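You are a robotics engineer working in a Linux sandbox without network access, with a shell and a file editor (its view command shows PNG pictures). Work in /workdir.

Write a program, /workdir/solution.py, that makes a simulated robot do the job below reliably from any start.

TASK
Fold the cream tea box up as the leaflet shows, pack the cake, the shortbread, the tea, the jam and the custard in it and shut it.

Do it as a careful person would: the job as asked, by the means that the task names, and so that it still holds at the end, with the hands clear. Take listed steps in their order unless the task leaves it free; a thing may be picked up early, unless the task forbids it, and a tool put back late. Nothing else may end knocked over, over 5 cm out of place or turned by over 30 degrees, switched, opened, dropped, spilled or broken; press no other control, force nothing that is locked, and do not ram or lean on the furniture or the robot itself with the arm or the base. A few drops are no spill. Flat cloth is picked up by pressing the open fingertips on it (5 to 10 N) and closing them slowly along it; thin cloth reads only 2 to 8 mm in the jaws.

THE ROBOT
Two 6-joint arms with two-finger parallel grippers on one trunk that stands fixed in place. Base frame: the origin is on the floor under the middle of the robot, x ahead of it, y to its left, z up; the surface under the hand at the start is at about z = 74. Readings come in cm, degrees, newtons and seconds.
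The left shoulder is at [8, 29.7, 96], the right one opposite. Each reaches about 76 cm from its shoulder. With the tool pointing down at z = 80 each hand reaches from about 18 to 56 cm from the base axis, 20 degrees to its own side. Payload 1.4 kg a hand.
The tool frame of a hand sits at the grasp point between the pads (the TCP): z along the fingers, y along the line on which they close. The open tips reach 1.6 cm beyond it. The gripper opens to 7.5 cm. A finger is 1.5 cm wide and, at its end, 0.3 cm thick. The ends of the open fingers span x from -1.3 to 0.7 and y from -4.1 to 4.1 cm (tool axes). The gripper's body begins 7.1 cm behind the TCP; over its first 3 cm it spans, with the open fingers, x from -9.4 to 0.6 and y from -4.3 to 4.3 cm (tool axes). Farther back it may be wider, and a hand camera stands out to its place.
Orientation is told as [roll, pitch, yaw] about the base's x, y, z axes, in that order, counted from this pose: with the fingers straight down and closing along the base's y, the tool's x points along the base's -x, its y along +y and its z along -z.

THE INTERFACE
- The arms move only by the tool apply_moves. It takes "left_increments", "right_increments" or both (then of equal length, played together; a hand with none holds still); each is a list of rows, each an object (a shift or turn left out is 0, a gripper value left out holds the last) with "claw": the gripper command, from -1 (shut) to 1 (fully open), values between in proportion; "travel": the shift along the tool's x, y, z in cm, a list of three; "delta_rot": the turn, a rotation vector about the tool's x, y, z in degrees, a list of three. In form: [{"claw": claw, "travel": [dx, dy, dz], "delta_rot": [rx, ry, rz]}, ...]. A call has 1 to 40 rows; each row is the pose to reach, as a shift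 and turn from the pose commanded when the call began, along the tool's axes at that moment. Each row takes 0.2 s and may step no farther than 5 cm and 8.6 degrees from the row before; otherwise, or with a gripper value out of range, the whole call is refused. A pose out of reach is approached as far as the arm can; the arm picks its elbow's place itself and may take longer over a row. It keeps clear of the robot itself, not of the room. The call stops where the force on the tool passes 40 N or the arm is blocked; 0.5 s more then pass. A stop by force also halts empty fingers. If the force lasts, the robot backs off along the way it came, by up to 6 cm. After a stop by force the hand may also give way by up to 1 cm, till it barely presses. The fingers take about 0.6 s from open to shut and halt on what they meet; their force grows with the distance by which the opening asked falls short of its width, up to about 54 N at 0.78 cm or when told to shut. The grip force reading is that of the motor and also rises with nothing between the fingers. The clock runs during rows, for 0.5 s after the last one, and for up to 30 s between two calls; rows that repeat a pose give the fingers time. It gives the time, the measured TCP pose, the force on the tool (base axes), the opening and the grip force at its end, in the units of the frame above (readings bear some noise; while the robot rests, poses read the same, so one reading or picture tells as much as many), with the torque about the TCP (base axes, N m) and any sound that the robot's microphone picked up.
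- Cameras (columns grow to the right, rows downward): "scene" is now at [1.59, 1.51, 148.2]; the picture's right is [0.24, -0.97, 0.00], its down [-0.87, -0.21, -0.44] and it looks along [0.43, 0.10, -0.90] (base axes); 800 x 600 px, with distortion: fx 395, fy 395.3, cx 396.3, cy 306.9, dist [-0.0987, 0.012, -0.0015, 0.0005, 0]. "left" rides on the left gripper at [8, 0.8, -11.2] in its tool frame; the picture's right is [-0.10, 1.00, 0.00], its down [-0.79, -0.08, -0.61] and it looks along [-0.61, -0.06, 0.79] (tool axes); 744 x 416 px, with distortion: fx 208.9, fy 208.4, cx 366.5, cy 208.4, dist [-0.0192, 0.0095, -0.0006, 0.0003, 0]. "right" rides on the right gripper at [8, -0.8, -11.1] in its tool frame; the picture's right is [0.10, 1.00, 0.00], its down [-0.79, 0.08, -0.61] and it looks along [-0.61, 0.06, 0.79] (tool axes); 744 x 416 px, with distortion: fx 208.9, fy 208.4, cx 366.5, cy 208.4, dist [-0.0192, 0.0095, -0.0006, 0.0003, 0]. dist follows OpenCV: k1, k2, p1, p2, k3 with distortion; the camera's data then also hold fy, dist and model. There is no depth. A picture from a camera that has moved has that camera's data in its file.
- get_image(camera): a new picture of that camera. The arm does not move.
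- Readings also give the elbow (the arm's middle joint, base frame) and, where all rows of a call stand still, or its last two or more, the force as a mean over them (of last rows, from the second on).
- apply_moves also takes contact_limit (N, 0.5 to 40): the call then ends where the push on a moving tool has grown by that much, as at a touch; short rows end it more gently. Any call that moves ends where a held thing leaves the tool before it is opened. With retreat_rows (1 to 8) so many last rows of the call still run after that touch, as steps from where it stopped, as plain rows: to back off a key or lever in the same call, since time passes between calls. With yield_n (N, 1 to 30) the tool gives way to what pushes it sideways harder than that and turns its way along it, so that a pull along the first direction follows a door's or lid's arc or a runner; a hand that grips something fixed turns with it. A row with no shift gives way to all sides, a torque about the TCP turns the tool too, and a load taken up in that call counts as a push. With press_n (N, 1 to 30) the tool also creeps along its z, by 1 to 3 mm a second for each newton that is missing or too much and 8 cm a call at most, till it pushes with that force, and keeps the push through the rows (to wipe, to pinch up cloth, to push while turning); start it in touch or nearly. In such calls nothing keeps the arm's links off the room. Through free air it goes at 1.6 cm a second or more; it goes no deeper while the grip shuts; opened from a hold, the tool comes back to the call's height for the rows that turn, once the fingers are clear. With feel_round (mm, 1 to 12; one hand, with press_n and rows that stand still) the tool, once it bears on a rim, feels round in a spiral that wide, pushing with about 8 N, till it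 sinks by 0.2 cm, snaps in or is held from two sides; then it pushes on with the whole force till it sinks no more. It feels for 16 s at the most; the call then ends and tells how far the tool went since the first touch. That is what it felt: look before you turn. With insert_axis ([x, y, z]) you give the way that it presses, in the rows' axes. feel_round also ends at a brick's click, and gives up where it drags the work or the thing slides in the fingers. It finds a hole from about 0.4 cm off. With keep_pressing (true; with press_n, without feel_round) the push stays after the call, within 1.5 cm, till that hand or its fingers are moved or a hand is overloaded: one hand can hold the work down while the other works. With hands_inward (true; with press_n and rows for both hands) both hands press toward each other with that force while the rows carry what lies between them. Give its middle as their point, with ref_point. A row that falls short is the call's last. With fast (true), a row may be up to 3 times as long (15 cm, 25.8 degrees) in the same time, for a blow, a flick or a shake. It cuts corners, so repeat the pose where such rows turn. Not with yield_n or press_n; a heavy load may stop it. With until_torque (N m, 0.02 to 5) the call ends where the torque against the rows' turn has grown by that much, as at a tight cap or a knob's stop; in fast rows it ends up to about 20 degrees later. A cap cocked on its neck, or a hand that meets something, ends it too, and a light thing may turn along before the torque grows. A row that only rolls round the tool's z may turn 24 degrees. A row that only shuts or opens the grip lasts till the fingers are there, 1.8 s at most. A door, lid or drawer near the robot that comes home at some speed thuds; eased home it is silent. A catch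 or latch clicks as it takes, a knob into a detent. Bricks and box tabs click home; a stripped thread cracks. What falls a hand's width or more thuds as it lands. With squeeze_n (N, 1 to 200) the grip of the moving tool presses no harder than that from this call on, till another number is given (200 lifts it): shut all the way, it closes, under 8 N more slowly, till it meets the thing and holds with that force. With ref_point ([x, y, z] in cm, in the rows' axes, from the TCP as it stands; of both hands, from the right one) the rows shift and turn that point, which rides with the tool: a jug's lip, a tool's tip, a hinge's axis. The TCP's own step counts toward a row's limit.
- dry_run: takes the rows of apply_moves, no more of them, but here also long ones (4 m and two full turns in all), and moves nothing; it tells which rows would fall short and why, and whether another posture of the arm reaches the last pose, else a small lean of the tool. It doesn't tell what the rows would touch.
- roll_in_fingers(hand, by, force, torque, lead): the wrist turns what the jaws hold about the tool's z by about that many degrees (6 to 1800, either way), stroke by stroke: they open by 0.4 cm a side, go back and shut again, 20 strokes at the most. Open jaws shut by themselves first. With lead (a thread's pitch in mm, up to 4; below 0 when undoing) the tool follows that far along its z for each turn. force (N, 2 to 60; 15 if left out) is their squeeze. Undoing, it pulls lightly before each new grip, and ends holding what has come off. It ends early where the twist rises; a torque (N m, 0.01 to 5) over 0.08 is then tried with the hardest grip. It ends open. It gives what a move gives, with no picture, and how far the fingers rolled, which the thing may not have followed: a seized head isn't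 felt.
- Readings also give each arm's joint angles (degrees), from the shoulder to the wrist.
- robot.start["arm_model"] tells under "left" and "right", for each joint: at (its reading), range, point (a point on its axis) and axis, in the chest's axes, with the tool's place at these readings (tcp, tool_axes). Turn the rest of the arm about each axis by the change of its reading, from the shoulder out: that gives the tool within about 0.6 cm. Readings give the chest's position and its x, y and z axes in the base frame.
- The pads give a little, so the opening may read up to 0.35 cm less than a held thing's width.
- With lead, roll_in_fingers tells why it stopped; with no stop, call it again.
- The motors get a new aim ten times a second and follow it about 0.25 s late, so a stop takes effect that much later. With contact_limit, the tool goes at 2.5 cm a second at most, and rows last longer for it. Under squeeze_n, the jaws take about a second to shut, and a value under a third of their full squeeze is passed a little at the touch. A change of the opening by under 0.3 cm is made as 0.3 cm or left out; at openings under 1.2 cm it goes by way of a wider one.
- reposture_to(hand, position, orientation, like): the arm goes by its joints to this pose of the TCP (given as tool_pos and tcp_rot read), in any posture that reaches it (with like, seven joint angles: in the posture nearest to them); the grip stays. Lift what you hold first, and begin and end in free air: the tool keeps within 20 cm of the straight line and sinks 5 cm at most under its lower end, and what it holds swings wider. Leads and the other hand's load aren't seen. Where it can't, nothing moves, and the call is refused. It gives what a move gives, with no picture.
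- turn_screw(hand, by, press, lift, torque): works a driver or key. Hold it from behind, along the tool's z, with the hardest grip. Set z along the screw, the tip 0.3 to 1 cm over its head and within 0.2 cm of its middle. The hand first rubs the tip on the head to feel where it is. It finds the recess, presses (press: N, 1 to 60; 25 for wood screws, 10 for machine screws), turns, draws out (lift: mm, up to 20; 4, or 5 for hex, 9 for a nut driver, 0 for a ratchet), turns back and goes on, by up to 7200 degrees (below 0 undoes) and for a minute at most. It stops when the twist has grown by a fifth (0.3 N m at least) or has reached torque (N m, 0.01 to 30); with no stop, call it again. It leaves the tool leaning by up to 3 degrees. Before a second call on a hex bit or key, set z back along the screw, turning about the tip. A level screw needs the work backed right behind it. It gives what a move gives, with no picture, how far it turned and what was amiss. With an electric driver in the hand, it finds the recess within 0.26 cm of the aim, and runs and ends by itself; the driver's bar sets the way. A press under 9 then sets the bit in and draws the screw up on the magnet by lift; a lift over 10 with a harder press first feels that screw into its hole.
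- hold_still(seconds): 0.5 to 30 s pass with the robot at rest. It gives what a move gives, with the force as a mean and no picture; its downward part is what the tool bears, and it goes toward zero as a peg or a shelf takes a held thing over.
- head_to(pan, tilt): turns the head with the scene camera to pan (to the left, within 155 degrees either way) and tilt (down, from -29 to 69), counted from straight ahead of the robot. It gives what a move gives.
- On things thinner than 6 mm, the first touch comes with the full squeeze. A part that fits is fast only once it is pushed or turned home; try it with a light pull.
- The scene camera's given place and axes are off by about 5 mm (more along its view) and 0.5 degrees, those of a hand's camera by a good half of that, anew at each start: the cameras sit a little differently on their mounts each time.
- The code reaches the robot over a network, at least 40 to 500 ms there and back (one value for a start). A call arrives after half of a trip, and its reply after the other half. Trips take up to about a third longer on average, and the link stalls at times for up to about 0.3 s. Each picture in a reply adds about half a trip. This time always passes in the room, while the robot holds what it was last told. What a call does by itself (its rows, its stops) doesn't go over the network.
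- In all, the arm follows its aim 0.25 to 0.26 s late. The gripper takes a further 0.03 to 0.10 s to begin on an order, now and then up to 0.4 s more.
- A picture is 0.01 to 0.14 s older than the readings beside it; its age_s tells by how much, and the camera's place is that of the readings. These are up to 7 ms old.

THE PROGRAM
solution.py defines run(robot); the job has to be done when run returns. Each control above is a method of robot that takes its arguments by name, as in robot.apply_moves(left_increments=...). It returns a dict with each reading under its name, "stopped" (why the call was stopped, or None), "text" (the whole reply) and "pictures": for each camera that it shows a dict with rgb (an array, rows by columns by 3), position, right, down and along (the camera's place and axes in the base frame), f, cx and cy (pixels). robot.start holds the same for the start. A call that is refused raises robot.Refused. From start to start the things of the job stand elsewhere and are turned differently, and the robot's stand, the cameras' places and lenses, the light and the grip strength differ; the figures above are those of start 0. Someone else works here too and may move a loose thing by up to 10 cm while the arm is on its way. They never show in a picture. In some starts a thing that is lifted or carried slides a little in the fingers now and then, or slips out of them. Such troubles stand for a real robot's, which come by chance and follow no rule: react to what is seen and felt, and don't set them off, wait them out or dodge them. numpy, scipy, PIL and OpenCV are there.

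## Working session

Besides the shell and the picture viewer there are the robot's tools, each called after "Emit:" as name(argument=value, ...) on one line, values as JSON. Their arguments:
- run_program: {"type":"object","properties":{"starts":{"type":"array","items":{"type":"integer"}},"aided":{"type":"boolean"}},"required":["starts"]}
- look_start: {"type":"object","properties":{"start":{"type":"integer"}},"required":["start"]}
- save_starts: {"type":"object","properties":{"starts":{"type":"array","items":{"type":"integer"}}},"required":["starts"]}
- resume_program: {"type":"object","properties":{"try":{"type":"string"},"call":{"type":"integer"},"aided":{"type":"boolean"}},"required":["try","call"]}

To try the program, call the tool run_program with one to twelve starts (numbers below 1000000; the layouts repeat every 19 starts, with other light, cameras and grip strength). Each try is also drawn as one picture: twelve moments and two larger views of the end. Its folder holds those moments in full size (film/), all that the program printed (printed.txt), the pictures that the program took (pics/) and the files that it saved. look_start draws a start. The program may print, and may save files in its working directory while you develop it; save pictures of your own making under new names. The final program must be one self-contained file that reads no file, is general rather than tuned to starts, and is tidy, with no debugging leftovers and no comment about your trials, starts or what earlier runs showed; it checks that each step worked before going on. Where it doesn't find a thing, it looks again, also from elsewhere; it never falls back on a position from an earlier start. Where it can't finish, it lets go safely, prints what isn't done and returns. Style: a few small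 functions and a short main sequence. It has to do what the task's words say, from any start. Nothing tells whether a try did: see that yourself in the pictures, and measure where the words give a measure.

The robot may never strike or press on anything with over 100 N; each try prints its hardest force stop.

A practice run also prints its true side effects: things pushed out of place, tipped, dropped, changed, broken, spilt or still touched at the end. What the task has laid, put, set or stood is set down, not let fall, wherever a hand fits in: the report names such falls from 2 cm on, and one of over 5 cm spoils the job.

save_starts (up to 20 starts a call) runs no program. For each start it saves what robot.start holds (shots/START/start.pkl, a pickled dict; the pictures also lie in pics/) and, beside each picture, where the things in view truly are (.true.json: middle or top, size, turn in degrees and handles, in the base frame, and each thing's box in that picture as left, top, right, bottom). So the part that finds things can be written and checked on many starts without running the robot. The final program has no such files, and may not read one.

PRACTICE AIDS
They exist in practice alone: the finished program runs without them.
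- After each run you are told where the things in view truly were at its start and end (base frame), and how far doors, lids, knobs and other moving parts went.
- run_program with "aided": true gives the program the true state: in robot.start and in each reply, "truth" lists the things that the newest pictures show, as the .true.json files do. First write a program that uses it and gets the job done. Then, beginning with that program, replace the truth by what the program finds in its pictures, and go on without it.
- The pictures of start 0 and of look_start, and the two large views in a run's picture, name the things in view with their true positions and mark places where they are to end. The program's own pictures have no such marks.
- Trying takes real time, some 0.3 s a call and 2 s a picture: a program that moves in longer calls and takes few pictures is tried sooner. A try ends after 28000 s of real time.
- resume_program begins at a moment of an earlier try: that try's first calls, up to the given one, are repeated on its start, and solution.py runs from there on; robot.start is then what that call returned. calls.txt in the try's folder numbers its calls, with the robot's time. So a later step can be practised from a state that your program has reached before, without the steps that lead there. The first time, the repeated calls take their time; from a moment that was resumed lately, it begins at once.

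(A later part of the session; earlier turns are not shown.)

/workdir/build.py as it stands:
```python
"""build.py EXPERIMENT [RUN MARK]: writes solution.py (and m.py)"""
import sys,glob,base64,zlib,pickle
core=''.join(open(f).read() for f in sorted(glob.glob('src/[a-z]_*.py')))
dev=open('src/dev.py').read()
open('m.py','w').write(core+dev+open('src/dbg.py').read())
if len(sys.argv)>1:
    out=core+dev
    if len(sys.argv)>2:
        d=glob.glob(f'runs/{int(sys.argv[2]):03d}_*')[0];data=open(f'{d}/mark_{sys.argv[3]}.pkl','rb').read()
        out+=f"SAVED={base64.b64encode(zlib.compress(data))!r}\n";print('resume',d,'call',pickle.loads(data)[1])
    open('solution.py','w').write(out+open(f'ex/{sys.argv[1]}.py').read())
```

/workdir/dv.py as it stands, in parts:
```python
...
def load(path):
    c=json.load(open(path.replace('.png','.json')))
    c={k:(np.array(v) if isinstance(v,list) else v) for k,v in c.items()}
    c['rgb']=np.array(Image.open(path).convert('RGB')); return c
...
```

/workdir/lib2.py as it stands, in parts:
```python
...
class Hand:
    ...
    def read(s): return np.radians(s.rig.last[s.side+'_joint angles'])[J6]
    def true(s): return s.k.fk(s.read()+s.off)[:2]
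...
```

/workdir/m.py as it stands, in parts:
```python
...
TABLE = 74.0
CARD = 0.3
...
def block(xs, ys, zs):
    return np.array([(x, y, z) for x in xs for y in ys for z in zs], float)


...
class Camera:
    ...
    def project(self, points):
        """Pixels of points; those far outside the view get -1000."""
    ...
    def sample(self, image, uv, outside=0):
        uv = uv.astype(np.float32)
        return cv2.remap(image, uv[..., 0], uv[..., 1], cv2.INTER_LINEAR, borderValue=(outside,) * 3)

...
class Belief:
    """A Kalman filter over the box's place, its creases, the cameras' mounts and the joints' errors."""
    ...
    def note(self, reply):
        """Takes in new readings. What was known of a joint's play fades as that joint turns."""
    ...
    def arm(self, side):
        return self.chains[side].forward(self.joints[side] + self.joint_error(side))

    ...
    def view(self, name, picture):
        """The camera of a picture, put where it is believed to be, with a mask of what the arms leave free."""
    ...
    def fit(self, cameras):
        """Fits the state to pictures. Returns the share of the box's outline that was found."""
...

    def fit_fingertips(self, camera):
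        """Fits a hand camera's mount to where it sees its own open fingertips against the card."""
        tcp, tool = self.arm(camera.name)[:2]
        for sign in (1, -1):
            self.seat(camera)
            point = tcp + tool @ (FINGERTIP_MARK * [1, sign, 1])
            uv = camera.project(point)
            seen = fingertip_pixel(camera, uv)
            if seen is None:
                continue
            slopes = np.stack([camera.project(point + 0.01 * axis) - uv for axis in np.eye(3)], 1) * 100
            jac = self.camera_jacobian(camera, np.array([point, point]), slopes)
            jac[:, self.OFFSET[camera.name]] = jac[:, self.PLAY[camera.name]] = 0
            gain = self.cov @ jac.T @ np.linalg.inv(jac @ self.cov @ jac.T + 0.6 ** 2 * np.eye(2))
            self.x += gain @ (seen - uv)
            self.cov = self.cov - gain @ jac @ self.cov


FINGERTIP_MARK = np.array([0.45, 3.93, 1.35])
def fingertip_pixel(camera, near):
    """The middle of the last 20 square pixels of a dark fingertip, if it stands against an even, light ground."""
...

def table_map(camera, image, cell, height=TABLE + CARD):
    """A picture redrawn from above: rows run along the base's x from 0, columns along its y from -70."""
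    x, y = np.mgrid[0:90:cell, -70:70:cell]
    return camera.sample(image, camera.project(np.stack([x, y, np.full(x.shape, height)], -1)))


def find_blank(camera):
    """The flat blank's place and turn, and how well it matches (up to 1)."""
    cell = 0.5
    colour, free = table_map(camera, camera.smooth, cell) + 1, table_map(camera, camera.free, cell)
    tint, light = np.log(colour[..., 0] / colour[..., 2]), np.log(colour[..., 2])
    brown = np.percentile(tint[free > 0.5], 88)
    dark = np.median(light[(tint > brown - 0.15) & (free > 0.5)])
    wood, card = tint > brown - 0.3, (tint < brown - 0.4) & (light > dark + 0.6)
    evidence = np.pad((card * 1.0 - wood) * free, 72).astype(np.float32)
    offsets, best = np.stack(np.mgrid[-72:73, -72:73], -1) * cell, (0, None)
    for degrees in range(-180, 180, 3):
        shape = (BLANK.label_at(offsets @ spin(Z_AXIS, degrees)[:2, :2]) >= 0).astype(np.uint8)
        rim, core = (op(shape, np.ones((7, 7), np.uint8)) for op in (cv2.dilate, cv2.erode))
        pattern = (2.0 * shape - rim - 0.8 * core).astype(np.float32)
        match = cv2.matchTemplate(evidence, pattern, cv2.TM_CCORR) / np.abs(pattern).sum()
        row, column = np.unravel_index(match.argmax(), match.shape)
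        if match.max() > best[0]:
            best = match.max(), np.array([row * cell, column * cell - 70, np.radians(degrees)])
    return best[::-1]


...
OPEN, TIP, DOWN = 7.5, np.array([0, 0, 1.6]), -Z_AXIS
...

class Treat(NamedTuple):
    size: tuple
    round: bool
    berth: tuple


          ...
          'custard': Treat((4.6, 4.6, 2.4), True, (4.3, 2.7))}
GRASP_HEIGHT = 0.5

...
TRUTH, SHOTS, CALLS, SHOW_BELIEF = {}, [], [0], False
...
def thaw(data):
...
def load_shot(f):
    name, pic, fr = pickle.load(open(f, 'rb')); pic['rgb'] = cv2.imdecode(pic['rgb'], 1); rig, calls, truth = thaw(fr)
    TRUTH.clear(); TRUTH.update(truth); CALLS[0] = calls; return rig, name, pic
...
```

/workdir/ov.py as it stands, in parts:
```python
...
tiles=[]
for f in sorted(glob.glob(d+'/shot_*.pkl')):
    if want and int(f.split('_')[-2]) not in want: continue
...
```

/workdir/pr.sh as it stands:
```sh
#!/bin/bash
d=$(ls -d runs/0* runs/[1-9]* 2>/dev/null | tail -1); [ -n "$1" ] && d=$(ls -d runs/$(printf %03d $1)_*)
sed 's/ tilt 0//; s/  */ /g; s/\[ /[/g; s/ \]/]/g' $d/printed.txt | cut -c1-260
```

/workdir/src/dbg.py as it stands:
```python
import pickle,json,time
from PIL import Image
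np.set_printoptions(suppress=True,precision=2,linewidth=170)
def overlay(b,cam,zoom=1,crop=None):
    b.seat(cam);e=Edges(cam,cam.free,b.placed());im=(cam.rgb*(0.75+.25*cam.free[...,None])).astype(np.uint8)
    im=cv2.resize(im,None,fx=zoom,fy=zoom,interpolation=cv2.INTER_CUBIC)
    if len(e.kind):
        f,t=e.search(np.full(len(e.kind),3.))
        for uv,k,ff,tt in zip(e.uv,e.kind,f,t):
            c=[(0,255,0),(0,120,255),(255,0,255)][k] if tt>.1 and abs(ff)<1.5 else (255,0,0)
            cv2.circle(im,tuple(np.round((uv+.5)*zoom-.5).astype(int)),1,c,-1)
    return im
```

```bash
cd /workdir; for r in 31 32 35 38 46; do echo "#### $r"; ./pr.sh $r | cut -c1-170 | grep -v '^face\|^ear \|^edge' | tail -22; done | head -90
```

```text
#### 31
ready r aim [11.9 -4.5 0.6] tips [8.2 -4.4 0.4] [15.7 -4.4 0.4] F [0.6 -0.2 2.] w 7.5 0.1 | 73 [38.3 -10.5 -3.] err [0.6 0.8 0.] top:14 inner:-1 LS:25 RS:23
off r aim [9.6 -4.5 7.1] tips [7.5 -3.4 7.4] [10.4 -3.3 7.4] F [-0.8 0.3 -4.] w 2.94 0.0 | 82 [37.8 -10.6 -4.] err [1.1 0.9 1.] top:14 inner:-1 LS:83 RS:23
real 58.777921199798584
ready r aim [-12. -4.5 0.4] tips [-16.2 -4.9 0.3] [-8.7 -4.9 0.2] F [1. -0.1 2.4] w 7.5 0.1 | 87 [37.8 -10.6 -4.] err [0.6 0.8 0.] top:14 inner:-1 LS:83? RS:23
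off r aim [-9.7 -4.5 7.1] tips [-10.7 -4.5 6.9] [-7.7 -4.5 6.9] F [0.6 -0.4 -2.7] w 3.01 0.1 | 99 [38.3 -10.6 -3.] err [0.1 0.8 -1.] top:14 inner:-1 LS:83 RS:87 RFE:-10 R
real 166.65249252319336
=== MARK sides | 100 [38.3 -10.6 -3.] err [0.6 0.8 0.] top:14 inner:-1 LS:83? RS:87 RFE:-10 RBE:-10
wait | 102 [38.3 -10.6 -3.] err [0.6 0.8 0.] top:14 inner:-1 LS:83? RS:87 RFE:-10 RBE:-10
wait | 104 [38.3 -10.6 -3.] err [0.6 0.8 0.] top:14 inner:-1 LS:83? RS:87 RFE:-10 RBE:-10
wait | 106 [38.3 -10.6 -3.] err [0.6 0.8 0.] top:14 inner:-1 LS:83? RS:87 RFE:-10 RBE:-10
wait | 108 [38.3 -10.7 -2.] err [0.6 0.9 -1.] top:14 inner:-1 LS:83? RS:87 RFE:-10 RBE:-10
#### 32
swap l aim [-10.4 14.3 1.3] tips [-7.9 14.6 1.1] [-13.1 14.6 1.1] F [3.2 -2. -1.5] w 5.13 0.1 | 150 [38.3 -10.6 -2.] err [0.6 0.8 0.] top:11 inner:-1 LS:81 LFE:90? LBE:94
pinch l aim [-9.7 8.8 1.3] tips [-5.9 8.2 1.8] [-12.5 8.2 1.6] F [-2. 3.2 1.2] w 6.53 0.1 | 151 [38.3 -10.6 -2.] err [0.6 0.8 0.] top:11 inner:-1 LS:81 LFE:90? LBE:94 RS:
pinch l aim [-9.6 6.8 1.3] tips [-6.1 6.7 1.3] [-12.9 6.7 1.3] F [-2.5 3.8 1.6] w 6.83 0.2 | 152 [38.3 -10.6 -2.] err [0.6 0.8 0.] top:11 inner:-1 LS:81 LFE:90? LBE:94 RS
pinch l aim [-9.2 4.4 1.3] tips [-8.9 5.2 0.7] [-10.4 5.2 0.7] F [-2.1 4.5 2.7] w 1.52 0.4 | 153 [38.3 -10.6 -2.] err [0.6 0.8 0.] top:11 inner:-1 LS:81 LFE:90? LBE:94 RS
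off l aim [-9.4 11.8 7.2] tips [-5.6 11.7 7.2] [-12.5 11.6 7.1] F [-0.7 0.3 -2.7] w 6.97 0.0 | 155 [38.3 -10.6 -2.] err [0.6 0.8 0.] top:11 inner:-1 LS:81 LFE:90? LBE:94 
=== MARK ears | 155 [38.3 -10.6 -2.] err [0.6 0.8 0.] top:11 inner:-1 LS:81 LFE:90? LBE:94 RS:84 RFE:86 RBE:95
ready l aim [-0. 20.6 0.5] tips [-0. 20.6 0.5] F [-4.7 0.6 2.4] w 0.0 37.1 | 158 [38.3 -10.6 -2.] err [0.6 0.8 0.] top:11 inner:-1 LS:81 LFE:90? LBE:94 RS:84 RFE:86 RBE:9
under l aim [-0. 18. 0.5] tips [0.2 18.9 0.3] F [-6.5 5.3 3.9] w 0.0 37.1 | 159 [38.3 -10.6 -2.] err [0.6 0.8 0.] top:8 inner:-2 LS:81 LFE:90 LBE:94 RS:84 RFE:86? RBE:95
up l aim [-0. 14.4 6.4] tips [-0.1 13.2 6.4] F [1. 0.2 -3.7] w 0.0 37.0 | 160 [38.3 -10.6 -3.] err [0.6 0.8 1.] top:17 inner:-1 LS:81? LFE:90 LBE:94 RS:84 RFE:86 RBE:95
up l aim [-0. 8.9 9.] tips [-0.1 8.4 9.6] F [-4.8 3.4 -0.4] w 0.0 37.2 | 161 [38.3 -10.6 -3.] err [0.6 0.8 1.] top:17 inner:-1 LS:81? LFE:90 LBE:94 RS:84 RFE:86 RBE:95
over l aim [-0. 7.3 9.] tips [-0.2 6.8 8.8] F [-5.9 4.2 -0.1] w 0.0 36.7 | 162 [38.3 -10.6 -3.] err [0.6 0.8 1.] top:17 inner:-1 LS:81? LFE:90 LBE:94 RS:84 RFE:86 RBE:95
over l aim [-0. 6.1 8.2] tips [-0.2 6.1 7.9] F [-6.2 4.2 -0.2] w 0.0 37.0 | 163 [38.3 -10.6 -3.] err [0.6 0.8 1.] top:17 inner:-1 LS:81? LFE:90 LBE:94 RS:84 RFE:86 RBE:95
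over l aim [-0. 5.3 7.2] tips [-0. 5.3 6.9] F [-6.7 5.1 -0.4] w 0.0 36.3 | 164 [38.3 -10.6 -3.] err [0.6 0.8 1.] top:17 inner:-1? LS:81 LFE:90 LBE:94 RS:84 RFE:86 RBE:95
over l aim [-0. 5. 5.9] tips [-0.1 5. 5.6] F [-6.3 6.7 -1.] w 0.0 36.0 | 165 [38.3 -10.6 -3.] err [0.6 0.8 1.] top:17 inner:-1? LS:81 LFE:90 LBE:94 RS:84 RFE:86 RBE:95
open l aim [-0. 7.4 5.7] tips [-0.3 10.2 5.2] [-0.3 5.3 5.1] F [6. -6.4 -0.1] w 4.97 0.1 | 166 [38.3 -10.6 -3.] err [0.6 0.8 1.] top:17 inner:-1 LS:81? LFE:90 LBE:94 RS:8
down l aim [0. 6.8 4.9] tips [0.5 8.4 5.8] [0.5 4.3 5.8] F [-5. 4.4 0.1] w 4.16 0.1 | 167 [38.3 -10.6 -3.] err [0.6 0.8 1.] top:17 inner:-1 LS:81? LFE:90 LBE:94 RS:84 RFE
down l aim [-0. 6.9 3.9] tips [0.2 8.4 4.3] [0.2 5. 4.3] F [0.9 0.5 1.8] w 3.45 0.0 | 168 [38.3 -10.6 -3.] err [0.6 0.8 1.] top:17 inner:-1 LS:81? LFE:90 LBE:94 RS:84 RFE
down l aim [-0. 7.2 3.1] tips [-0. 8.5 3.1] [-0. 5.9 3.1] F [-0.8 1. 1.5] w 2.55 0.0 | 169 [38.3 -10.5 -3.] err [0.6 0.7 1.] top:17 inner:-1 LS:81? LFE:90 LBE:94 RS:84 RF
down l aim [-0. 7.5 2.7] tips [-0.2 8.5 2.3] [-0.2 6.9 2.3] F [-5.6 2.8 0.4] w 1.66 0.0 | 170 [38.3 -10.5 -3.] err [0.6 0.7 1.] top:17 inner:-1 LS:81? LFE:90 LBE:94 RS:84
pinch l aim [-0. 7.8 2.3] tips [-0.2 8. 1.9] F [-2.8 1.4 -1.5] w 0.46 0.1 | 171 [38.3 -10.5 -2.] err [0.6 0.7 0.] top:17 inner:-1 LS:81? LFE:90 LBE:94 RS:84 RFE:86 RBE:95
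let go l aim [-0. 7.8 2.3] tips [-0.1 10. 1.9] [-0.1 6.1 1.9] F [-2.5 1. -1.3] w 3.96 0.0 | 172 [38.3 -10.5 -2.] err [0.6 0.7 0.] top:17 inner:-1 LS:81? LFE:90 LBE:94 RS:
=== MARK pinch | 172 [38.3 -10.5 -2.] err [0.6 0.7 0.] top:17 inner:-1 LS:81? LFE:90 LBE:94 RS:84 RFE:86 RBE:95
#### 35
up l aim [-0. 7.7 12.1] tips [-0.3 10.1 10.5] [-0.4 2.6 10.9] F [1. 0.4 -1.5] w 7.5 0.1 | 178 [38.2 -10.5 -3.] err [0.7 0.7 1.] front:50 top:35 inner:14 LS:81? LFE:86 LBE
=== MARK scooped | 178 [38.2 -10.5 -3.] err [0.7 0.7 1.] front:50 top:35 inner:14 LS:81? LFE:86 LBE:94 RS:85 RFE:86 RBE:95
behind l aim [-0. 10.9 8.7] tips [0.3 13.8 8.9] [0.3 8.3 8.9] F [-4.7 6. 0.5] w 5.5 0.0 | 182 [38.2 -10.5 -3.] err [0.7 0.7 1.] front:66 top:40 inner:15 LS:83? LFE:86 LBE
over l aim [-0. 9.8 8.7] tips [-0.2 12.6 8.5] [-0.2 7.1 8.5] F [-5.6 4.8 0.4] w 5.5 0.0 | 183 [38.2 -10.5 -3.] err [0.7 0.7 1.] front:71 top:45 inner:17 LS:83? LFE:86 LBE
over l aim [-0. 8.7 8.] tips [-0.1 11.6 8.] [-0.1 6.1 7.9] F [-6.3 6.5 0.6] w 5.5 0.1 | 184 [38.2 -10.5 -3.] err [0.7 0.7 1.] front:74 top:51 inner:19 LS:83? LFE:87 LBE:9
over l aim [-0. 8. 7.] tips [-0.1 10.6 7.] [-0.1 5.1 7.] F [-6.6 5.6 0.8] w 5.5 0.0 | 185 [38.2 -10.5 -3.] err [0.7 0.7 1.] front:77 top:59 inner:22 LS:83? LFE:87 LBE:94 
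over l aim [-0. 7.6 5.5] tips [-0.1 9.8 5.8] [-0.1 4.3 5.9] F [-0.3 1.4 4.6] w 5.5 0.0 | 186 [38.2 -10.5 -3.] err [0.7 0.7 1.] front:82 top:64 inner:28 LS:83? LFE:91 LBE:
down l aim [-0. 6.8 4.7] tips [-0.1 8.2 5.1] [-0.1 4.1 5.2] F [-5.6 5.1 4.7] w 4.14 1.6 | 187 [38.2 -10.5 -3.] err [0.7 0.7 1.] front:88 top:67 inner:29 LS:83? LFE:96 LBE
down l aim [-0. 6.9 3.7] tips [0.1 8.2 5.] [0.2 4.7 5.1] F [3.5 -5.1 13.] w 3.54 1.9 | 188 [38.2 -10.5 -3.] err [0.7 0.7 1.] front:90 top:66 inner:28 LS:83? LFE:96 LBE:94
down l aim [-0. 7.2 2.9] tips [0.1 8.2 4.9] [0.1 5.5 5.] F [1.8 -3.8 18.] w 2.67 2.7 | 189 [38.2 -10.5 -3.] err [0.7 0.7 1.] front:90 top:67 inner:28 LS:83? LFE:97 LBE:94
down l aim [-0. 7.5 2.5] tips [0.1 8.2 4.8] [0.1 6.3 4.9] F [-1. -0.5 17.8] w 1.91 10.6 | 190 [38.2 -10.5 -3.] err [0.7 0.7 1.] front:91 top:67 inner:31 LS:83? LFE:97 LBE
pinch l aim [-0. 7.8 2.1] tips [0.2 7.7 5.1] [0.2 7.2 5.1] F [-1.4 -1.1 13.7] w 0.53 3.3 | 191 [38.2 -10.5 -3.] err [0.7 0.7 1.] front:90 top:70 inner:20 LS:83? LFE:97 LB
let go l aim [-0. 7.8 2.1] tips [0.1 10.7 5.1] [0. 6.7 5.] F [-0.5 0.9 13.6] w 3.98 0.2 | 192 [38.2 -10.5 -3.] err [0.7 0.7 1.] front:91 top:72 inner:23 LS:83? LFE:97 LBE
=== MARK pinch | 192 [38.2 -10.5 -3.] err [0.7 0.7 1.] front:91 top:72 inner:23 LS:83? LFE:97 LBE:94 RS:86 RFE:97 RBE:95
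#### 38
back l aim [-0. 6.9 3.7] tips [0.5 10.7 3.9] [0.5 4.8 3.7] F [-5.5 5.7 2.9] w 5.98 0.3 | 194 [38.4 -10.1 -3.] err [0.5 0.3 1.] front:83 top:72 inner:49 LS:89 LFE:90? LBE:
down l aim [-0. 6.8 2.7] tips [0.1 9.9 1.8] [0.1 4.6 1.7] F [0.5 0.3 3.3] w 5.29 0.5 | 195 [38.4 -9.9 -3.] err [0.5 0.1 1.] front:87 top:82 inner:55 LS:89 LFE:90? LBE:94 
down l aim [-0. 7.2 1.9] tips [-0.4 9.9 0.7] [-0.4 5.3 0.6] F [5.7 -5. 0.] w 4.62 0.4 | 196 [38.2 -9.1 -3.] err [0.7 -0.7 1.] front:86 top:80 inner:55 LS:89 LFE:90? LBE:9
down l aim [-0. 7.6 1.3] tips [-0.6 9.9 0.3] [-0.6 6.2 0.2] F [5.8 -7.1 0.] w 3.7 4.1 | 197 [37.9 -9. -3.] err [1. -0.8 1.] tilt 1 front:87 top:75 inner:72 LS:89 LFE:90? 
pinch 10 l aim [-0. 7.8 1.1] tips [-0.6 9.4 0.5] [-0.6 7.4 0.4] F [3.9 -2.5 0.6] w 2.0 8.9 | 198 [37.8 -9.4 -4.] err [1.1 -0.4 2.] tilt 2 front:89 top:79 inner:89 back:2 
pinch 16 l aim [-0. 7.8 1.1] tips [-0.6 9.3 0.6] [-0.6 7.9 0.5] F [2.4 -3.3 -0.8] w 1.43 11.7 | 199 [37.9 -9.4 -4.] err [1. -0.4 2.] tilt 2 front:89 top:71 inner:103 back
pinch 22 l aim [-0. 7.8 1.1] tips [-0.6 9.2 0.6] [-0.6 8.3 0.5] F [4.8 -3.1 0.] w 0.87 19.7 | 200 [37.9 -9.4 -4.] err [1. -0.4 2.] tilt 2 front:90 top:70 inner:110 back:2
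let go l aim [-0. 7.8 1.1] tips [-0.3 10.5 0.6] [-0.4 6.5 0.6] F [0.4 -0.2 -1.1] w 3.98 0.1 | 201 [37.9 -9.4 -4.] err [1. -0.4 2.] front:90 top:70 inner:109 LS:88 LFE:90?
=== MARK pinch | 201 [37.9 -9.4 -4.] err [1. -0.4 2.] front:90 top:70 inner:109 LS:88 LFE:90? LBE:94 RS:89 RFE:90 RBE:95
#### 46
above 89.6 79.8 99.3 r aim [0. 7.6 6.8] tips [-0.6 7.5 6.9] [0.9 7.5 6.9] F [-5.6 -5.9 -0.9] w 1.52 0.0 | 223 [37.8 -8.6 -3.] err [0.6 0.8 0.] front:90 top:80 inner:99 LS
 !! 224 ['heard: click, click']
push 3 89.7 81.1 98.0 r aim [-0. 7.6 5.6] tips [-0.7 7.3 5.5] [0.8 7.3 5.5] F [-0.4 -0. 6.3] w 1.52 0.1 | 224 [37.8 -8.6 -3.] err [0.6 0.8 0.] front:90 top:81 inner:98 LS
push 8 89.7 81.1 98.0 r aim [-0. 7.6 5.6] tips [-0.8 7.4 5.5] [0.7 7.4 5.5] F [-2.4 -0.9 10.3] w 1.52 0.1 | 225 [37.8 -8.6 -3.] err [0.6 0.8 0.] front:90 top:81 inner:98 
push 14 89.8 81.3 97.8 r aim [-0. 7.6 5.6] tips [-0.9 7.3 5.4] [0.6 7.3 5.4] F [-1.1 0.1 17.2] w 1.52 0.0 | 226 [37.8 -8.6 -3.] err [0.6 0.8 0.] front:90 top:81 inner:98 
push 20 90.5 86.4 92.9 r aim [-0. 7.6 5.6] tips [-0.9 7.2 5.3] [0.6 7.2 5.3] F [-0.5 0.6 21.] w 1.52 0.0 | 227 [37.8 -8.6 -3.] err [0.6 0.8 0.] front:90 top:86 inner:93 L
push 26 90.5 89.5 89.8 r aim [-0. 7.6 5.6] tips [-1. 7. 5.1] [0.5 7. 5.1] F [-1.6 -1.2 27.6] w 1.52 0.0 | 228 [37.8 -8.6 -3.] err [0.6 0.8 0.] front:90 top:90 inner:90 LS
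push 32 90.5 90.1 89.1 r aim [-0. 7.6 5.6] tips [-1.2 6.9 4.6] [0.4 6.9 4.6] F [1.8 2.5 31.1] w 1.52 0.0 | 229 [37.8 -8.6 -3.] err [0.6 0.8 0.] front:90 top:90 inner:89 L
off 89.5 90.2 89.0 r aim [-0. 7.6 7.6] tips [-0.6 7.3 7.3] [0.9 7.3 7.3] F [-0.7 -0.9 -1.8] w 1.52 0.1 | 230 [37.8 -8.6 -3.] err [0.6 0.8 0.] front:90 top:90 inner:89 LS:
=== MARK pressed | 230 [37.8 -8.6 -3.] err [0.6 0.8 0.] front:90 top:90 inner:89 LS:89 LFE:90? LBE:94 RS:89 RFE:90 RBE:94
```

```bash
cd /workdir; for r in 36 37 38; do echo "#### $r"; d=$(ls -d runs/0${r}_*); awk '/^SAVED/{f=1;next} f' $d/solution.py | cut -c1-220; done; ./pr.sh 37 | cut -c1-150; for r in 39 40 41 42 43 44 45; do echo "#### $r"; ./pr.sh $r | tail -2 | cut -c1-170; done
```

```text
#### 36
def run(robot):
    rig = begin(robot); L, R = rig.left, rig.right
    roll_front(rig, L)
    mark(rig, 'pinch')
#### 37
def run(robot):
    rig = begin(robot); L, R = rig.left, rig.right
    for h in (L, R): h.restart()
    crease = Crease(rig, 'front', (0, 0), -X_AXIS)
    rig.move(L, [crease.way((-3.0, 3.4), 5, -1), crease.way((-4.3, 3.6), 6, -1)], 1, squeeze_n=200); tips(rig, L, 'back')
    for a in np.radians([35, 50, 65]):
        place = np.array([-0.6 - 4.2 * np.cos(a), 5.0 - 4.2 * np.sin(a)])
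        rig.trace(L, [crease.way(place, 1.3 - place[0], -1, 0, (0, -2))])
        tips(rig, L, 'down')
    for n in (10, 16, 22, 28, 35, 45, 200):
        rig.move(L, [crease.way((-0.35, 0.9), 0, 0)], 1, 6, squeeze_n=n)
        tips(rig, L, f'pinch {n}')
        if tang('inner') > 85: break
    rig.move(L, [crease.way((-0.35, 0.9), 4, 0)], 1, 2)
    tips(rig, L, 'let go')
    mark(rig, 'pinch')
#### 38
def run(robot):
    rig = begin(robot); L, R = rig.left, rig.right
    crease = Crease(rig, 'front', (0, 0), -X_AXIS)
    rig.move(L, [crease.way((-3.0, 3.4), 5, -1), crease.way((-4.3, 3.6), 6, -1)], 1, squeeze_n=200); tips(rig, L, 'back')
    for a in np.radians([35, 50, 65]):
        place = np.array([-0.6 - 4.2 * np.cos(a), 5.0 - 4.2 * np.sin(a)])
        rig.trace(L, [crease.way(place, 1.3 - place[0], -1, 0, (0, -2))])
        tips(rig, L, 'down')
    for n in (10, 16, 22, 28, 35, 45, 200):
        rig.move(L, [crease.way((-0.35, 0.9), 0, 0)], 1, 6, squeeze_n=n)
        tips(rig, L, f'pinch {n}')
        if tang('inner') + tang('top') > 174: break
    rig.move(L, [crease.way((-0.35, 0.9), 4, 0)], 1, 2)
    tips(rig, L, 'let go')
    mark(rig, 'pinch')
back l aim [-0. 6.9 3.7] tips [-0.1 11.6 2.1] [-0. 5.6 1.7] F [-5.3 4.5 2.4] w 6.0 0.1 | 194 [38.2 -9.8 -3.] err [0.7 -0. 1.] front:88 top:86 inner:58
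down l aim [-0. 6.8 2.7] tips [-0.4 10.5 1.2] [-0.4 5.2 1.] F [3.1 -2.4 0.5] w 5.31 0.6 | 195 [38.2 -8.9 -2.] err [0.7 -0.9 0.] front:84 top:75 inner:
down l aim [-0. 7.2 1.9] tips [-0.3 10.6 1.1] [-0.3 5.8 0.9] F [7.2 -6. 1.8] w 4.83 12.4 | 196 [38.1 -8.9 -3.] err [0.8 -0.9 1.] front:82 top:42 inner
down l aim [-0. 7.6 1.3] tips [-0.2 10.3 1.1] [-0.2 6. 0.9] F [4.5 -6.3 3.7] w 4.32 42.4 | 197 [38.1 -8.9 -3.] err [0.8 -0.9 1.] front:84 top:4 inner:
pinch 10 l aim [-0. 7.8 1.1] tips [-0.2 10.4 0.7] [-0.2 6. 0.6] F [5.6 -4.7 1.7] w 4.37 8.2 | 198 [38.1 -8.9 -4.] err [0.8 -0.9 2.] front:83 top:24 in
let go l aim [-0. 7.8 1.1] tips [-0.2 10.4 0.6] [-0.2 6. 0.6] F [3.9 -5.2 0.5] w 4.37 7.9 | 199 [38.1 -8.9 -4.] err [0.8 -0.9 2.] front:83 top:25 inne
=== MARK pinch | 199 [38.1 -8.9 -4.] err [0.8 -0.9 2.] front:83 top:25 inner:107 LS:89 LFE:89 LBE:94 RS:89? RFE:89 RBE:95
#### 39
off r aim [-2. -28.8 7.1] tips [-1.4 -28.5 7.6] [-1.4 -31.5 7.7] F [0.1 0.8 -2.2] w 2.97 0.1 | 313 [33.4 -20.1 -5.] err [0.6 0.7 0.] tilt 28 front:90 top:76 inner:104 bac
=== MARK flap | 313 [33.4 -20.1 -5.] err [0.6 0.8 0.] tilt 28 front:90 top:76 inner:104 back:-28? lid:14 flap:8 LS:89 LFE:90? LBE:93? LW:-2? RS:89 RFE:90 RBE:94?
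#### 40
top off l aim [-0. 7.7 7.6] tips [-0.3 8.5 7.3] [-0.3 7.7 7.3] F [0.4 -1.1 -1.6] w 0.85 50.6 | 209 [37.6 -9.1 -5.] err [0.9 0.5 1.] tilt 3 front:90 top:72 inner:108 back:
=== MARK pressed | 209 [37.6 -9.1 -5.] err [0.9 0.5 1.] tilt 3 front:90 top:72 inner:108 back:-2 LS:88 LFE:90 LBE:94 RS:89? RFE:90 RBE:94
#### 41
let go 88.9 69.4 98.2 l aim [-0.4 8.5 0.6] tips [-0.9 10.3 0.2] [-0.9 8.3 0.2] F [-0. 0.4 -0.4] w 2.05 1.5 | 211 [38.1 -8.4 -3.] err [0.8 -1.4 1.] front:89 top:69 inner:9
=== MARK pinch | 211 [38.1 -8.4 -3.] err [0.8 -1.4 1.] front:89 top:69 inner:98 LS:88? LFE:90 LBE:93 RS:88? RFE:90 RBE:94
#### 42
let go 88.4 67.9 91.9 l aim [-0.4 8.5 2.] tips [-0.7 10.2 1.5] [-0.6 7.8 1.4] F [1.9 -1.6 -2.3] w 2.48 2.0 | 207 [37.9 -8.6 -3.] err [1. -1.2 1.] front:88 top:68 inner:92
=== MARK pinch | 207 [37.9 -8.6 -3.] err [1. -1.2 1.] front:88 top:68 inner:92 LS:88? LFE:90 LBE:94 RS:89? RFE:90 RBE:94
#### 43
let go 89.7 76.1 104.1 l aim [-2.1 9.7 -0.3] tips [-2. 11.4 0.] [-2. 8.9 -0.] F [6.5 -3.1 0.2] w 2.51 0.2 | 208 [37.8 -8.7 -3.] err [1.1 -1.1 1.] front:90 top:76 inner:10
=== MARK pinch | 208 [37.8 -8.7 -3.] err [1.1 -1.1 1.] front:90 top:76 inner:104 LS:88? LFE:90 LBE:94 RS:89? RFE:90 RBE:94
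#### 44
off 89.6 79.8 99.3 l aim [-1. 7.8 7.6] tips [-1. 8. 7.] F [3. -2.6 -1.3] w 0.0 39.0 | 218 [37.8 -8.6 -3.] err [0.6 0.8 0.] front:90 top:80 inner:99 LS:88? LFE:90 LBE:94 R
=== MARK pressed | 218 [37.8 -8.6 -3.] err [0.6 0.8 0.] front:90 top:80 inner:99 LS:88? LFE:90 LBE:94 RS:89? RFE:90 RBE:94
#### 45
off 89.6 79.8 99.3 r aim [0.5 6. 8.4] tips [-0.3 6.1 8.4] [1.2 5.9 8.4] F [-2.7 -3.4 0.1] w 1.52 0.1 | 232 [37.8 -8.6 -3.] err [0.6 0.8 0.] front:90 top:80 inner:99 LS:89
=== MARK pressed | 232 [37.8 -8.6 -3.] err [0.6 0.8 0.] front:90 top:80 inner:99 LS:89 LFE:90? LBE:94 RS:89 RFE:90 RBE:94
```

```bash
cd /workdir; python3 - <<'E'
s=open('src/b_see.py').read()
s=s[:s.index("def table_map(")]
s+='''def table_grid(cell, height):
    """Points over the table: rows run along the base's x from 0, columns along its y from -70."""
    x, y = np.mgrid[0:90:cell, -70:70:cell]
    return np.stack([x, y, np.full(x.shape, TABLE + height)], -1)


def table_map(camera, image, cell, height=CARD):
    """A picture redrawn from above."""
    return camera.sample(image, camera.project(table_grid(cell, height)))


'''+open('src/b_see.py').read()[open('src/b_see.py').read().index("def find_blank("):]+'''

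# ---------------------------------------------------------------- the treats

class Treat(NamedTuple):
    """A treat's size, its place in the box, and the bounds of its colour as `against_wood` tells it."""
    name: str
    size: tuple
    berth: tuple
    low: tuple
    high: tuple

    def is_round(self):
        return self.size[0] == self.size[1]

    def rim(self):
        """Points round the footprint and their outward normals, as complex numbers."""
        if self.is_round():
            normals = np.exp(2j * np.pi * np.arange(28) / 28)
            return normals * self.size[0] / 2, normals
        normals, shares = np.repeat([1, 1j, -1, -1j], 7), np.tile(np.linspace(-0.8, 0.8, 7), 4)
        square = normals * (1 + 1j * shares) / 2
        return square.real * self.size[0] + 1j * square.imag * self.size[1], normals


TREATS = [Treat('cake', (7.0, 4.0, 2.4), (3.6, -3.3), (0.05, -0.22, -2), (2, 2, 0.6)),
          Treat('shortbread', (6.6, 3.6, 2.0), (-4.3, -3.3), (-0.45, 0.2, -0.7), (0.03, 4, 3)),
          Treat('tea', (5.0, 4.2, 1.8), (-5.6, 2.7), (-4, -0.6, -1.5), (-0.58, 2, 3)),
          Treat('jam', (3.8, 3.8, 2.0), (-0.5, 2.7), (-0.06, -4, -3), (3, -0.33, 1)),
          Treat('custard', (4.6, 4.6, 2.4), (4.3, 2.7), (-0.55, -0.8, -0.35), (-0.1, -0.15, 3))]


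def against_wood(camera):
    """Each pixel's log(red / green), log(green / blue) and log(green), less those of the table's wood."""
    red, green, blue = np.moveaxis(np.log(camera.smooth), -1, 0)
    colour, tint = np.stack([red - green, green - blue, green], -1), red - blue
    brown = np.percentile(tint[camera.free > 0.5], 88)
    return colour - np.median(colour[(np.abs(tint - brown) < 0.15) & (camera.free > 0.5)], 0)


def likeness(camera, low, high):
    """For each pixel, from 0 to 1, whether its colour lies within bounds."""
    colour = against_wood(camera)
    return np.clip(np.minimum(colour - low, high - colour).min(-1) / 0.06 + 0.5, 0, 1).astype(np.float32)


def outline_match(camera, image, treat, poses, width):
    """For each pose, how much more of a treat's colour lies just inside its outline than just outside."""
    points, normals = (part * np.exp(1j * poses[:, 2:]) for part in treat.rim())
    points = points + poses[:, :1] + 1j * poses[:, 1:2]
    height = TABLE + treat.size[2] * (((points - complex(*camera.eye[:2])) / normals).real > 0)
    inside, outside = (camera.project(np.stack([p.real, p.imag, height], -1))
                       for p in (points - width * normals, points + width * normals))
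    seen = camera.sample(camera.free, inside) * camera.sample(camera.free, outside)
    return ((camera.sample(image, inside) - camera.sample(image, outside)) * seen).mean(1)


def find_treat(camera, treat):
    """A treat's place and turn on the table, and how well it matches (up to 1)."""
    cell, image = 0.5, likeness(camera, treat.low, treat.high)
    plan = cv2.morphologyEx(table_map(camera, image * camera.free, cell, treat.size[2]), cv2.MORPH_CLOSE, np.ones((3, 3)))
    inner, middle, outer = (cv2.blur(plan, (k, k)) * k * k for k in (7, 17, 23))
    blobs = inner / 49 - 2 * (outer - middle) / 240
    pose = np.r_[table_grid(cell, 0)[np.unravel_index(blobs.argmax(), blobs.shape)][:2], np.pi / 2]
    for reach, swing in ((2.4, 1.5), (0.6, 0.25), (0.2, 0.08)):
        steps = np.linspace(-1, 1, 11)
        poses = pose + block(steps * reach, steps * reach, [0] if treat.is_round() else steps * swing)
        match = sum(outline_match(camera, image, treat, poses, width) for width in (0.15, 0.5, 0.8)) / 3
        pose = poses[match.argmax()]
    return pose, outline_match(camera, image, treat, pose[None], 0.7)[0]
'''
open('src/b_see.py','w').write(s)
s=open('src/f_pack.py').read()
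a,b=s.index('class Treat('),s.index('GRASP_HEIGHT =')
open('src/f_pack.py','w').write(s[:a]+s[b:])
E
python3 build.py; cat > t13.py <<'E'
from m import *
import glob,sys
def err(t,pose,T):
    d=pose[:2]-T['centre'][:2];a=0 if t.is_round() else (np.degrees(pose[2])-T['yaw']+90)%180-90
    return f"{d[0]:5.1f}{d[1]:5.1f}{a:4.0f}"
for d in sorted(glob.glob('runs/062_*')):
    rig,name,pic=load_shot(sorted(glob.glob(d+'/shot_*scene.pkl'))[0]);c=rig.belief.view(name,pic);t0=time.time()
    print(d[-7:],*[f'{t.name[:3]} {err(t,p,TRUTH[t.name])} {q:.2f} |' for t in TREATS for p,q in [find_treat(c,t)]],round(time.time()-t0,2))
    o=[]
    for t,f in zip(TREATS,sorted(glob.glob(d+'/shot_*left.pkl'))[-5:]):
        rig,name,pic=load_shot(f);c=rig.belief.view(name,pic);p,q=find_treat(c,t);o.append(f'{t.name[:3]} {err(t,p,TRUTH[t.name])} {q:.2f} |')
    print('   hand',*o)
for n in range(19):
    s=pickle.load(open(f'shots/{n}/start.pkl','rb'));b=Belief(s);c=b.view('scene',s['pictures']['scene']);T={t['name']:t for t in json.load(open(f'shots/{n}/pics/000_scene.true.json'))['things']}
    print(f'{n:7d}',*[f'{t.name[:3]} {err(t,p,T[t.name]) if t.name in T else "      hidden  "} {q:.2f} |' for t in TREATS for p,q in [find_treat(c,t)]])
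E
python3 t13.py
```

```text
start10 cak  -0.1 -1.1   1 0.87 | sho  -0.3 -0.9   0 0.98 | tea  -0.3 -0.8  -2 0.88 | jam   0.4 -0.8   0 1.00 | cus -39.1-65.4   0 0.48 | 0.51
   hand cak  -1.7  0.5  -0 0.99 | sho  -0.6  0.2   0 0.90 | tea  -1.3  0.2  -1 0.97 | jam  -0.7 -0.3   0 1.00 | cus  -0.9 -0.2   0 1.00 |
start14 cak   0.5 -0.6   2 0.81 | sho   0.5 -0.7  -2 0.99 | tea   0.3 -0.7   1 0.94 | jam   1.1 -0.4   0 1.00 | cus   0.7 -0.3   0 0.98 | 0.47
   hand cak  -0.8 -0.7  -0 0.87 | sho  -0.2 -0.3   0 0.93 | tea  -0.7 -0.1  -1 0.98 | jam  -0.4 -0.4   0 0.99 | cus  -0.1 -0.1   0 1.00 |
start16 cak   0.1  0.3   3 0.81 | sho   0.5  0.4  -4 1.00 | tea   0.3  0.5  -4 0.97 | jam   0.6  0.5   0 1.00 | cus   0.7  0.7   0 1.00 | 0.49
   hand cak  -1.3  1.5   2 0.86 | sho  -1.8  1.1   1 0.73 | tea  -1.2 -0.3   1 0.88 | jam  -1.2  0.8   0 0.93 | cus  -1.3  1.0   0 1.00 |
_start3 cak  -0.7 -0.4   0 0.86 | sho  -0.6 -0.7   2 0.97 | tea  -0.7 -0.3  -2 0.91 | jam   0.1 -0.3   0 1.00 | cus -59.9-42.0   0 0.52 | 0.46
   hand cak  -0.8  0.6   3 0.71 | sho  -0.4  0.3  -0 0.88 | tea  -0.2 -0.0   0 0.95 | jam  -0.3 -0.1   0 0.98 | cus   0.0 -0.1   0 1.00 |
_start4 cak   0.1 -0.6  -2 0.96 | sho  -0.3 -0.3  -2 0.97 | tea  -0.2 -0.7   3 0.95 | jam   0.2 -0.3   0 1.00 | cus   0.3 -0.4   0 1.00 | 0.47
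   hand cak  -1.3  0.8   1 0.82 | sho  -0.8  1.3   2 0.97 | tea  -0.8 -0.0   1 0.94 | jam  -0.9  0.7   0 1.00 | cus  -1.5  1.0   0 1.00 |
_start5 cak   0.9 -0.2  -3 0.93 | sho   1.0 -0.4  -2 0.90 | tea   1.0 -0.1  -8 0.95 | jam   1.6  0.1   0 0.99 | cus   1.7 -0.1   0 1.00 | 0.45
   hand cak  -0.2 -1.1  -5 0.82 | sho   0.0 -0.9  -2 0.89 | tea   0.0 -1.0  -2 0.90 | jam   0.8 -1.1   0 1.00 | cus   0.7 -1.8   0 1.00 |
      0 cak   0.6  0.1   1 0.84 | sho   0.4  0.3   0 0.96 | tea  -0.9  0.2 -87 0.18 | jam   1.2  0.8   0 0.29 | cus  10.6 42.0   0 0.27 |
      1 cak  -3.4-40.3 -61 0.25 | sho -14.2-16.5  69 0.19 | tea   0.0  1.2 -89 0.49 | jam   0.9  0.9   0 0.91 | cus -38.8-63.0   0 0.12 |
      2 cak   8.2-16.1  -0 0.05 | sho  -0.3  0.2  -1 1.00 | tea -58.3-79.0  -3 0.00 | jam   0.2  0.4   0 0.31 | cus   0.1  0.4   0 1.00 |
      3 cak  -0.7  0.1  -2 0.59 | sho -50.3-95.8  43 0.00 | tea  -0.7 -0.3  -7 0.97 | jam   0.0 -0.2   0 1.00 | cus  -0.3 -0.3   0 1.00 |
      4 cak   0.1 -0.6  -2 0.95 | sho  -0.0 -0.6  -2 1.00 | tea  -0.4 -0.4  -2 0.94 | jam   0.2 -0.3   0 1.00 | cus  20.7-95.1   0 0.28 |
      5 cak -15.6 18.4 -18 0.25 | sho   9.0 15.3  37 0.22 | tea   2.2  0.3   2 0.16 | jam -52.2-93.0   0 0.00 | cus   5.2-72.4   0 0.05 |
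      6 cak  -0.6  0.0   0 0.46 | sho  -0.5 -0.3  -1 0.95 | tea  -0.6  0.5  88 0.48 | jam   0.0  0.1   0 1.00 | cus  -0.1  0.0   0 1.00 |
      7 cak -23.2 12.9 -38 0.50 | sho -26.6  3.8  21 0.23 | tea   1.7  0.1 -84 0.44 | jam   1.2 -0.2   0 0.45 | cus  35.3-88.8   0 0.04 |
      8 cak   0.2  0.4  -2 0.72 | sho   0.6 -0.1  -8 0.91 | tea   0.8  0.7  86 0.44 | jam   1.0  0.2   0 1.00 | cus   0.9  0.2   0 1.00 |
      9 cak  -0.1 -0.6  -4 0.74 | sho  -0.0 -0.4   1 1.00 | tea   0.1 -0.9  -1 0.40 | jam  -0.2 -0.3   0 1.00 | cus   0.0 -0.2   0 1.00 |
     10 cak  -0.3 -1.0   1 0.91 | sho  -0.4 -0.9   1 1.00 | tea  -0.6 -0.8  -2 0.88 | jam   0.3 -0.8   0 1.00 | cus   0.2 -0.8   0 1.00 |
     11 cak  -1.0 -0.0  -6 0.85 | sho  -1.2  0.1  -0 1.00 | tea  -0.8  0.2  -5 0.97 | jam  -0.7  0.0   0 1.00 | cus  -0.7  0.2   0 1.00 |
     12 cak   0.1  0.2   2 0.87 | sho   0.6  0.4  -0 0.75 | tea   0.7  0.5  -5 0.91 | jam   0.7  0.4   0 1.00 | cus   1.4  0.1   0 1.00 |
     13 cak -12.4 31.7  89 0.25 | sho -31.1  2.7 -77 0.19 | tea  -1.0 -0.9  87 0.55 | jam  -1.1 -0.4   0 0.08 | cus -44.0-89.4   0 0.20 |
     14 cak   0.5 -0.6   2 0.80 | sho   0.5 -0.6  -4 0.42 | tea   0.8 -0.4  -0 0.97 | jam   0.9 -0.5   0 1.00 | cus   0.9 -0.1   0 0.73 |
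     15 cak -19.3-57.9  69 0.39 | sho  30.3 -1.2 -55 0.18 | tea   0.6  0.6  90 0.45 | jam   0.9  0.9   0 0.52 | cus -31.5-85.0   0 0.23 |
     16 cak   0.2  0.2   4 0.77 | sho   0.5  0.5   1 0.98 | tea   0.2  0.3  -7 0.96 | jam   0.7  0.5   0 1.00 | cus   0.7  0.6   0 1.00 |
     17 cak   0.1 -1.4   7 0.69 | sho  -1.5 -1.5  86 0.40 | tea   0.3 -1.4   2 0.98 | jam   0.8 -1.3   0 1.00 | cus   0.7 -1.4   0 0.95 |
     18 cak  -0.3 -0.5  -6 0.76 | sho   0.2 -0.6   2 1.00 | tea   0.2 -1.1 -90 0.61 | jam   0.7 -0.3   0 0.48 | cus   0.4 -0.4   0 1.00 |
```

```bash
cd /workdir; grep -h '^touch' runs/062*/printed.txt; grep -h '^touch\|^R \|^L ' runs/062_start3/printed.txt; cat > t14.py <<'E'
from m import *
import glob
for d in sorted(glob.glob('runs/062_*')):
    o=[]
    for side in('right','left'):
        fs=sorted(glob.glob(d+f'/shot_*{side}.pkl'))[:4 if side=='right' else 3]
        for f in fs:
            rig,name,pic=load_shot(f);b=rig.belief;c=b.view(name,pic);b.fit([c]);tcp,tool=b.arm(side)[:2]
            for sg in(1,-1):
                uv=c.project(tcp+tool@(FINGERTIP_MARK*[1,sg,1]));s=fingertip_pixel(c,uv)
                o.append('   --    ' if s is None else '%4.1f,%4.1f'%tuple(s-uv))
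        o.append('\n       ')
    print(d[-7:],*o[:-1])
E
python3 t14.py
```

```text
touch right 0.03@2 -0.22@7 -0.29@10 -0.43@20 lean 0
touch left 0.54@2 -0.07@7 -0.20@14 -0.46@22 lean 12
touch right 0.03@2 -0.07@7 -0.14@11 -0.25@20 lean 0
touch left -0.07@2 -0.23@7 -0.30@12 -0.47@20 lean 0
touch right 0.00@4 -0.04@10 -0.06@14 -0.11@22 lean 0
touch left -0.12@2 -0.53@6 -0.69@10 -0.83@18 lean 0
touch right 0.15@5 0.15@10 0.09@13 0.03@21 lean 0
touch left 0.01@5 -0.04@11 -0.12@13 -0.42@21 lean 4
touch right -0.00@2 -0.15@7 -0.15@11 -0.15@22 lean 0
touch left 0.09@2 -0.53@7 -0.60@10 -0.75@20 lean 0
touch right 0.03@2 -0.18@8 -0.25@12 -0.35@20 lean 0
touch left 0.93@2 0.27@6 0.12@12 -0.08@24 lean 36
R [0.9 0.7 0.7 0.9]
touch right 0.15@5 0.15@10 0.09@13 0.03@21 lean 0
L [0.9 0.9 0.9]
touch left 0.01@5 -0.04@11 -0.12@13 -0.42@21 lean 4
start10 -2.9, 3.8 -0.4, 4.2 -1.6, 1.5 -1.4, 2.3  0.3, 1.3  0.0, 1.1 -1.2, 0.1 -1.9, 0.4 
           --     -0.3, 3.5    --      0.5,-7.4    --     -2.6,-0.6
start14  0.5,-4.1 -12.5,-6.5  0.6,-5.3 -2.3,-5.1  1.8,-3.8  1.2,-4.3  1.5,-4.3  0.5,-3.9 
           --     -3.4, 0.3    --     -4.4,-0.8  0.6,-0.1 -0.6,-0.0
start16  2.5,-1.2 -16.3,-8.7    --      1.1,-0.8  2.5,-0.4  2.5,-1.3  2.1,-1.1  2.2,-0.8 
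           --     -0.9,-0.2    --      0.2, 4.8 -1.1, 1.3 -3.6, 0.8
_start3  1.1,-4.7  2.4,-5.2 -0.5,-2.6  2.0,-2.5 -0.2,-2.1    --     -1.5,-2.8 -0.8,-3.2 
           --      0.1, 3.3    --     -11.9,-0.6    --      0.8, 0.5
_start4 -2.1,-3.3 -5.3,-4.5 -1.7,-2.0 -3.9,-2.1 -0.8,-0.3 -1.2,-1.3 -0.3,-1.0 -1.4,-1.0 
           --      1.2, 2.0    --        --     -3.9, 0.7    --    
_start5 -3.2,-0.5    --     -2.0,-1.1 -2.3,-0.6 -0.1,-1.5    --     -0.6,-1.6 -1.0,-1.3 
           --      3.3,-3.3    --      1.3,-1.7 -0.7,-3.9 -1.1,-3.8
```

```bash
cd /workdir; cat > t15.py <<'E'
from m import *
import m,glob
def replay(d,tipfit,mark=None):
    if mark is not None: m.FINGERTIP_MARK[:]=mark
    fs=sorted(glob.glob(d+'/shot_*.pkl'))[:8];b=None;out=[]
    for i,f in enumerate(fs):
        rig,name,pic=load_shot(f)
        if b is None or i==1: b=rig.belief
        b.note(rig.belief.readings)
        if i==0: continue
        c=b.view(name,pic)
        if tipfit: b.fit([c]);b.fit_fingertips(c)
        else: b.fit([c])
        if i in(4,7):
            r=thaw(open(d+f'/mark_touch{name}.pkl','rb').read())[0];b.note(r.belief.readings);t,R=b.arm(name)[:2];out.append((t+R@TIP)[2]-TABLE-CARD)
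    return out,b
s=open('src/b_see.py').read()
import re
s=s.replace("""            gain = self.cov @ jac.T @ np.linalg.inv(jac @ self.cov @ jac.T + 0.6 ** 2 * np.eye(2))
            self.x += gain @ (seen - uv)
            self.cov = self.cov - gain @ jac @ self.cov
""","""            self.measure(jac, seen - uv, 0.8)
""").replace("""    def fit_fingertips(""","""    def measure(self, jac, miss, noise):
        \"\"\"Takes in a measurement that is off its forecast by `miss`, unless that is past belief.\"\"\"
        trust = np.linalg.inv(jac @ self.cov @ jac.T + noise ** 2 * np.eye(len(miss)))
        if miss @ trust @ miss < 12:
            gain = self.cov @ jac.T @ trust
            self.x += gain @ miss
            self.cov = self.cov - gain @ jac @ self.cov

    def fit_fingertips(""") if 'def measure' not in s else s
open('src/b_see.py','w').write(s)
import os;os.system('python3 build.py');exec(open('m.py').read(),m.__dict__);exec(open('m.py').read())
m.FINGERTIP_MARK=FINGERTIP_MARK
for d in sorted(glob.glob('runs/062_*')):
    a,b0=replay(d,0);c,b=replay(d,1);print(d[-7:],np.array(a),np.array(c),b0.x[29:32],b.x[29:32],b0.x[23:26],b.x[23:26])
E
python3 t15.py
```

```text
start10 [-0.43 -0.47] [-0.34 -0.49] [ 0.06 -0.22 -0.29] [ 0.14 -0.25 -0.27] [ 0.   -0.11 -0.51] [ 0.15 -0.07 -0.46]
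start14 [-0.24 -0.47] [-0.3  -0.23] [0.03 0.11 0.36] [0.01 0.32 0.42] [-0.05 -0.01 -0.11] [-0.   -0.05  0.16]
start16 [-0.11 -0.83] [-0.13 -0.59] [0.01 0.14 0.14] [-0.1   0.15  0.15] [-0.08  0.33  0.05] [0.02 0.17 0.22]
_start3 [ 0.03 -0.42] [-0.22 -0.66] [-0.16  0.28  0.01] [-0.09  0.48 -0.16] [-0.06  0.06 -0.03] [ 0.04  0.11 -0.31]
_start4 [-0.15 -0.75] [-0.07 -0.69] [0.17 0.11 0.31] [0.27 0.08 0.43] [-0.09  0.12  0.22] [0.11 0.08 0.26]
_start5 [-0.35 -0.09] [-0.34 -0.37] [0.15 0.1  0.01] [0.2  0.14 0.12] [-0.41 -0.27 -0.54] [-0.39 -0.07 -0.69]
```

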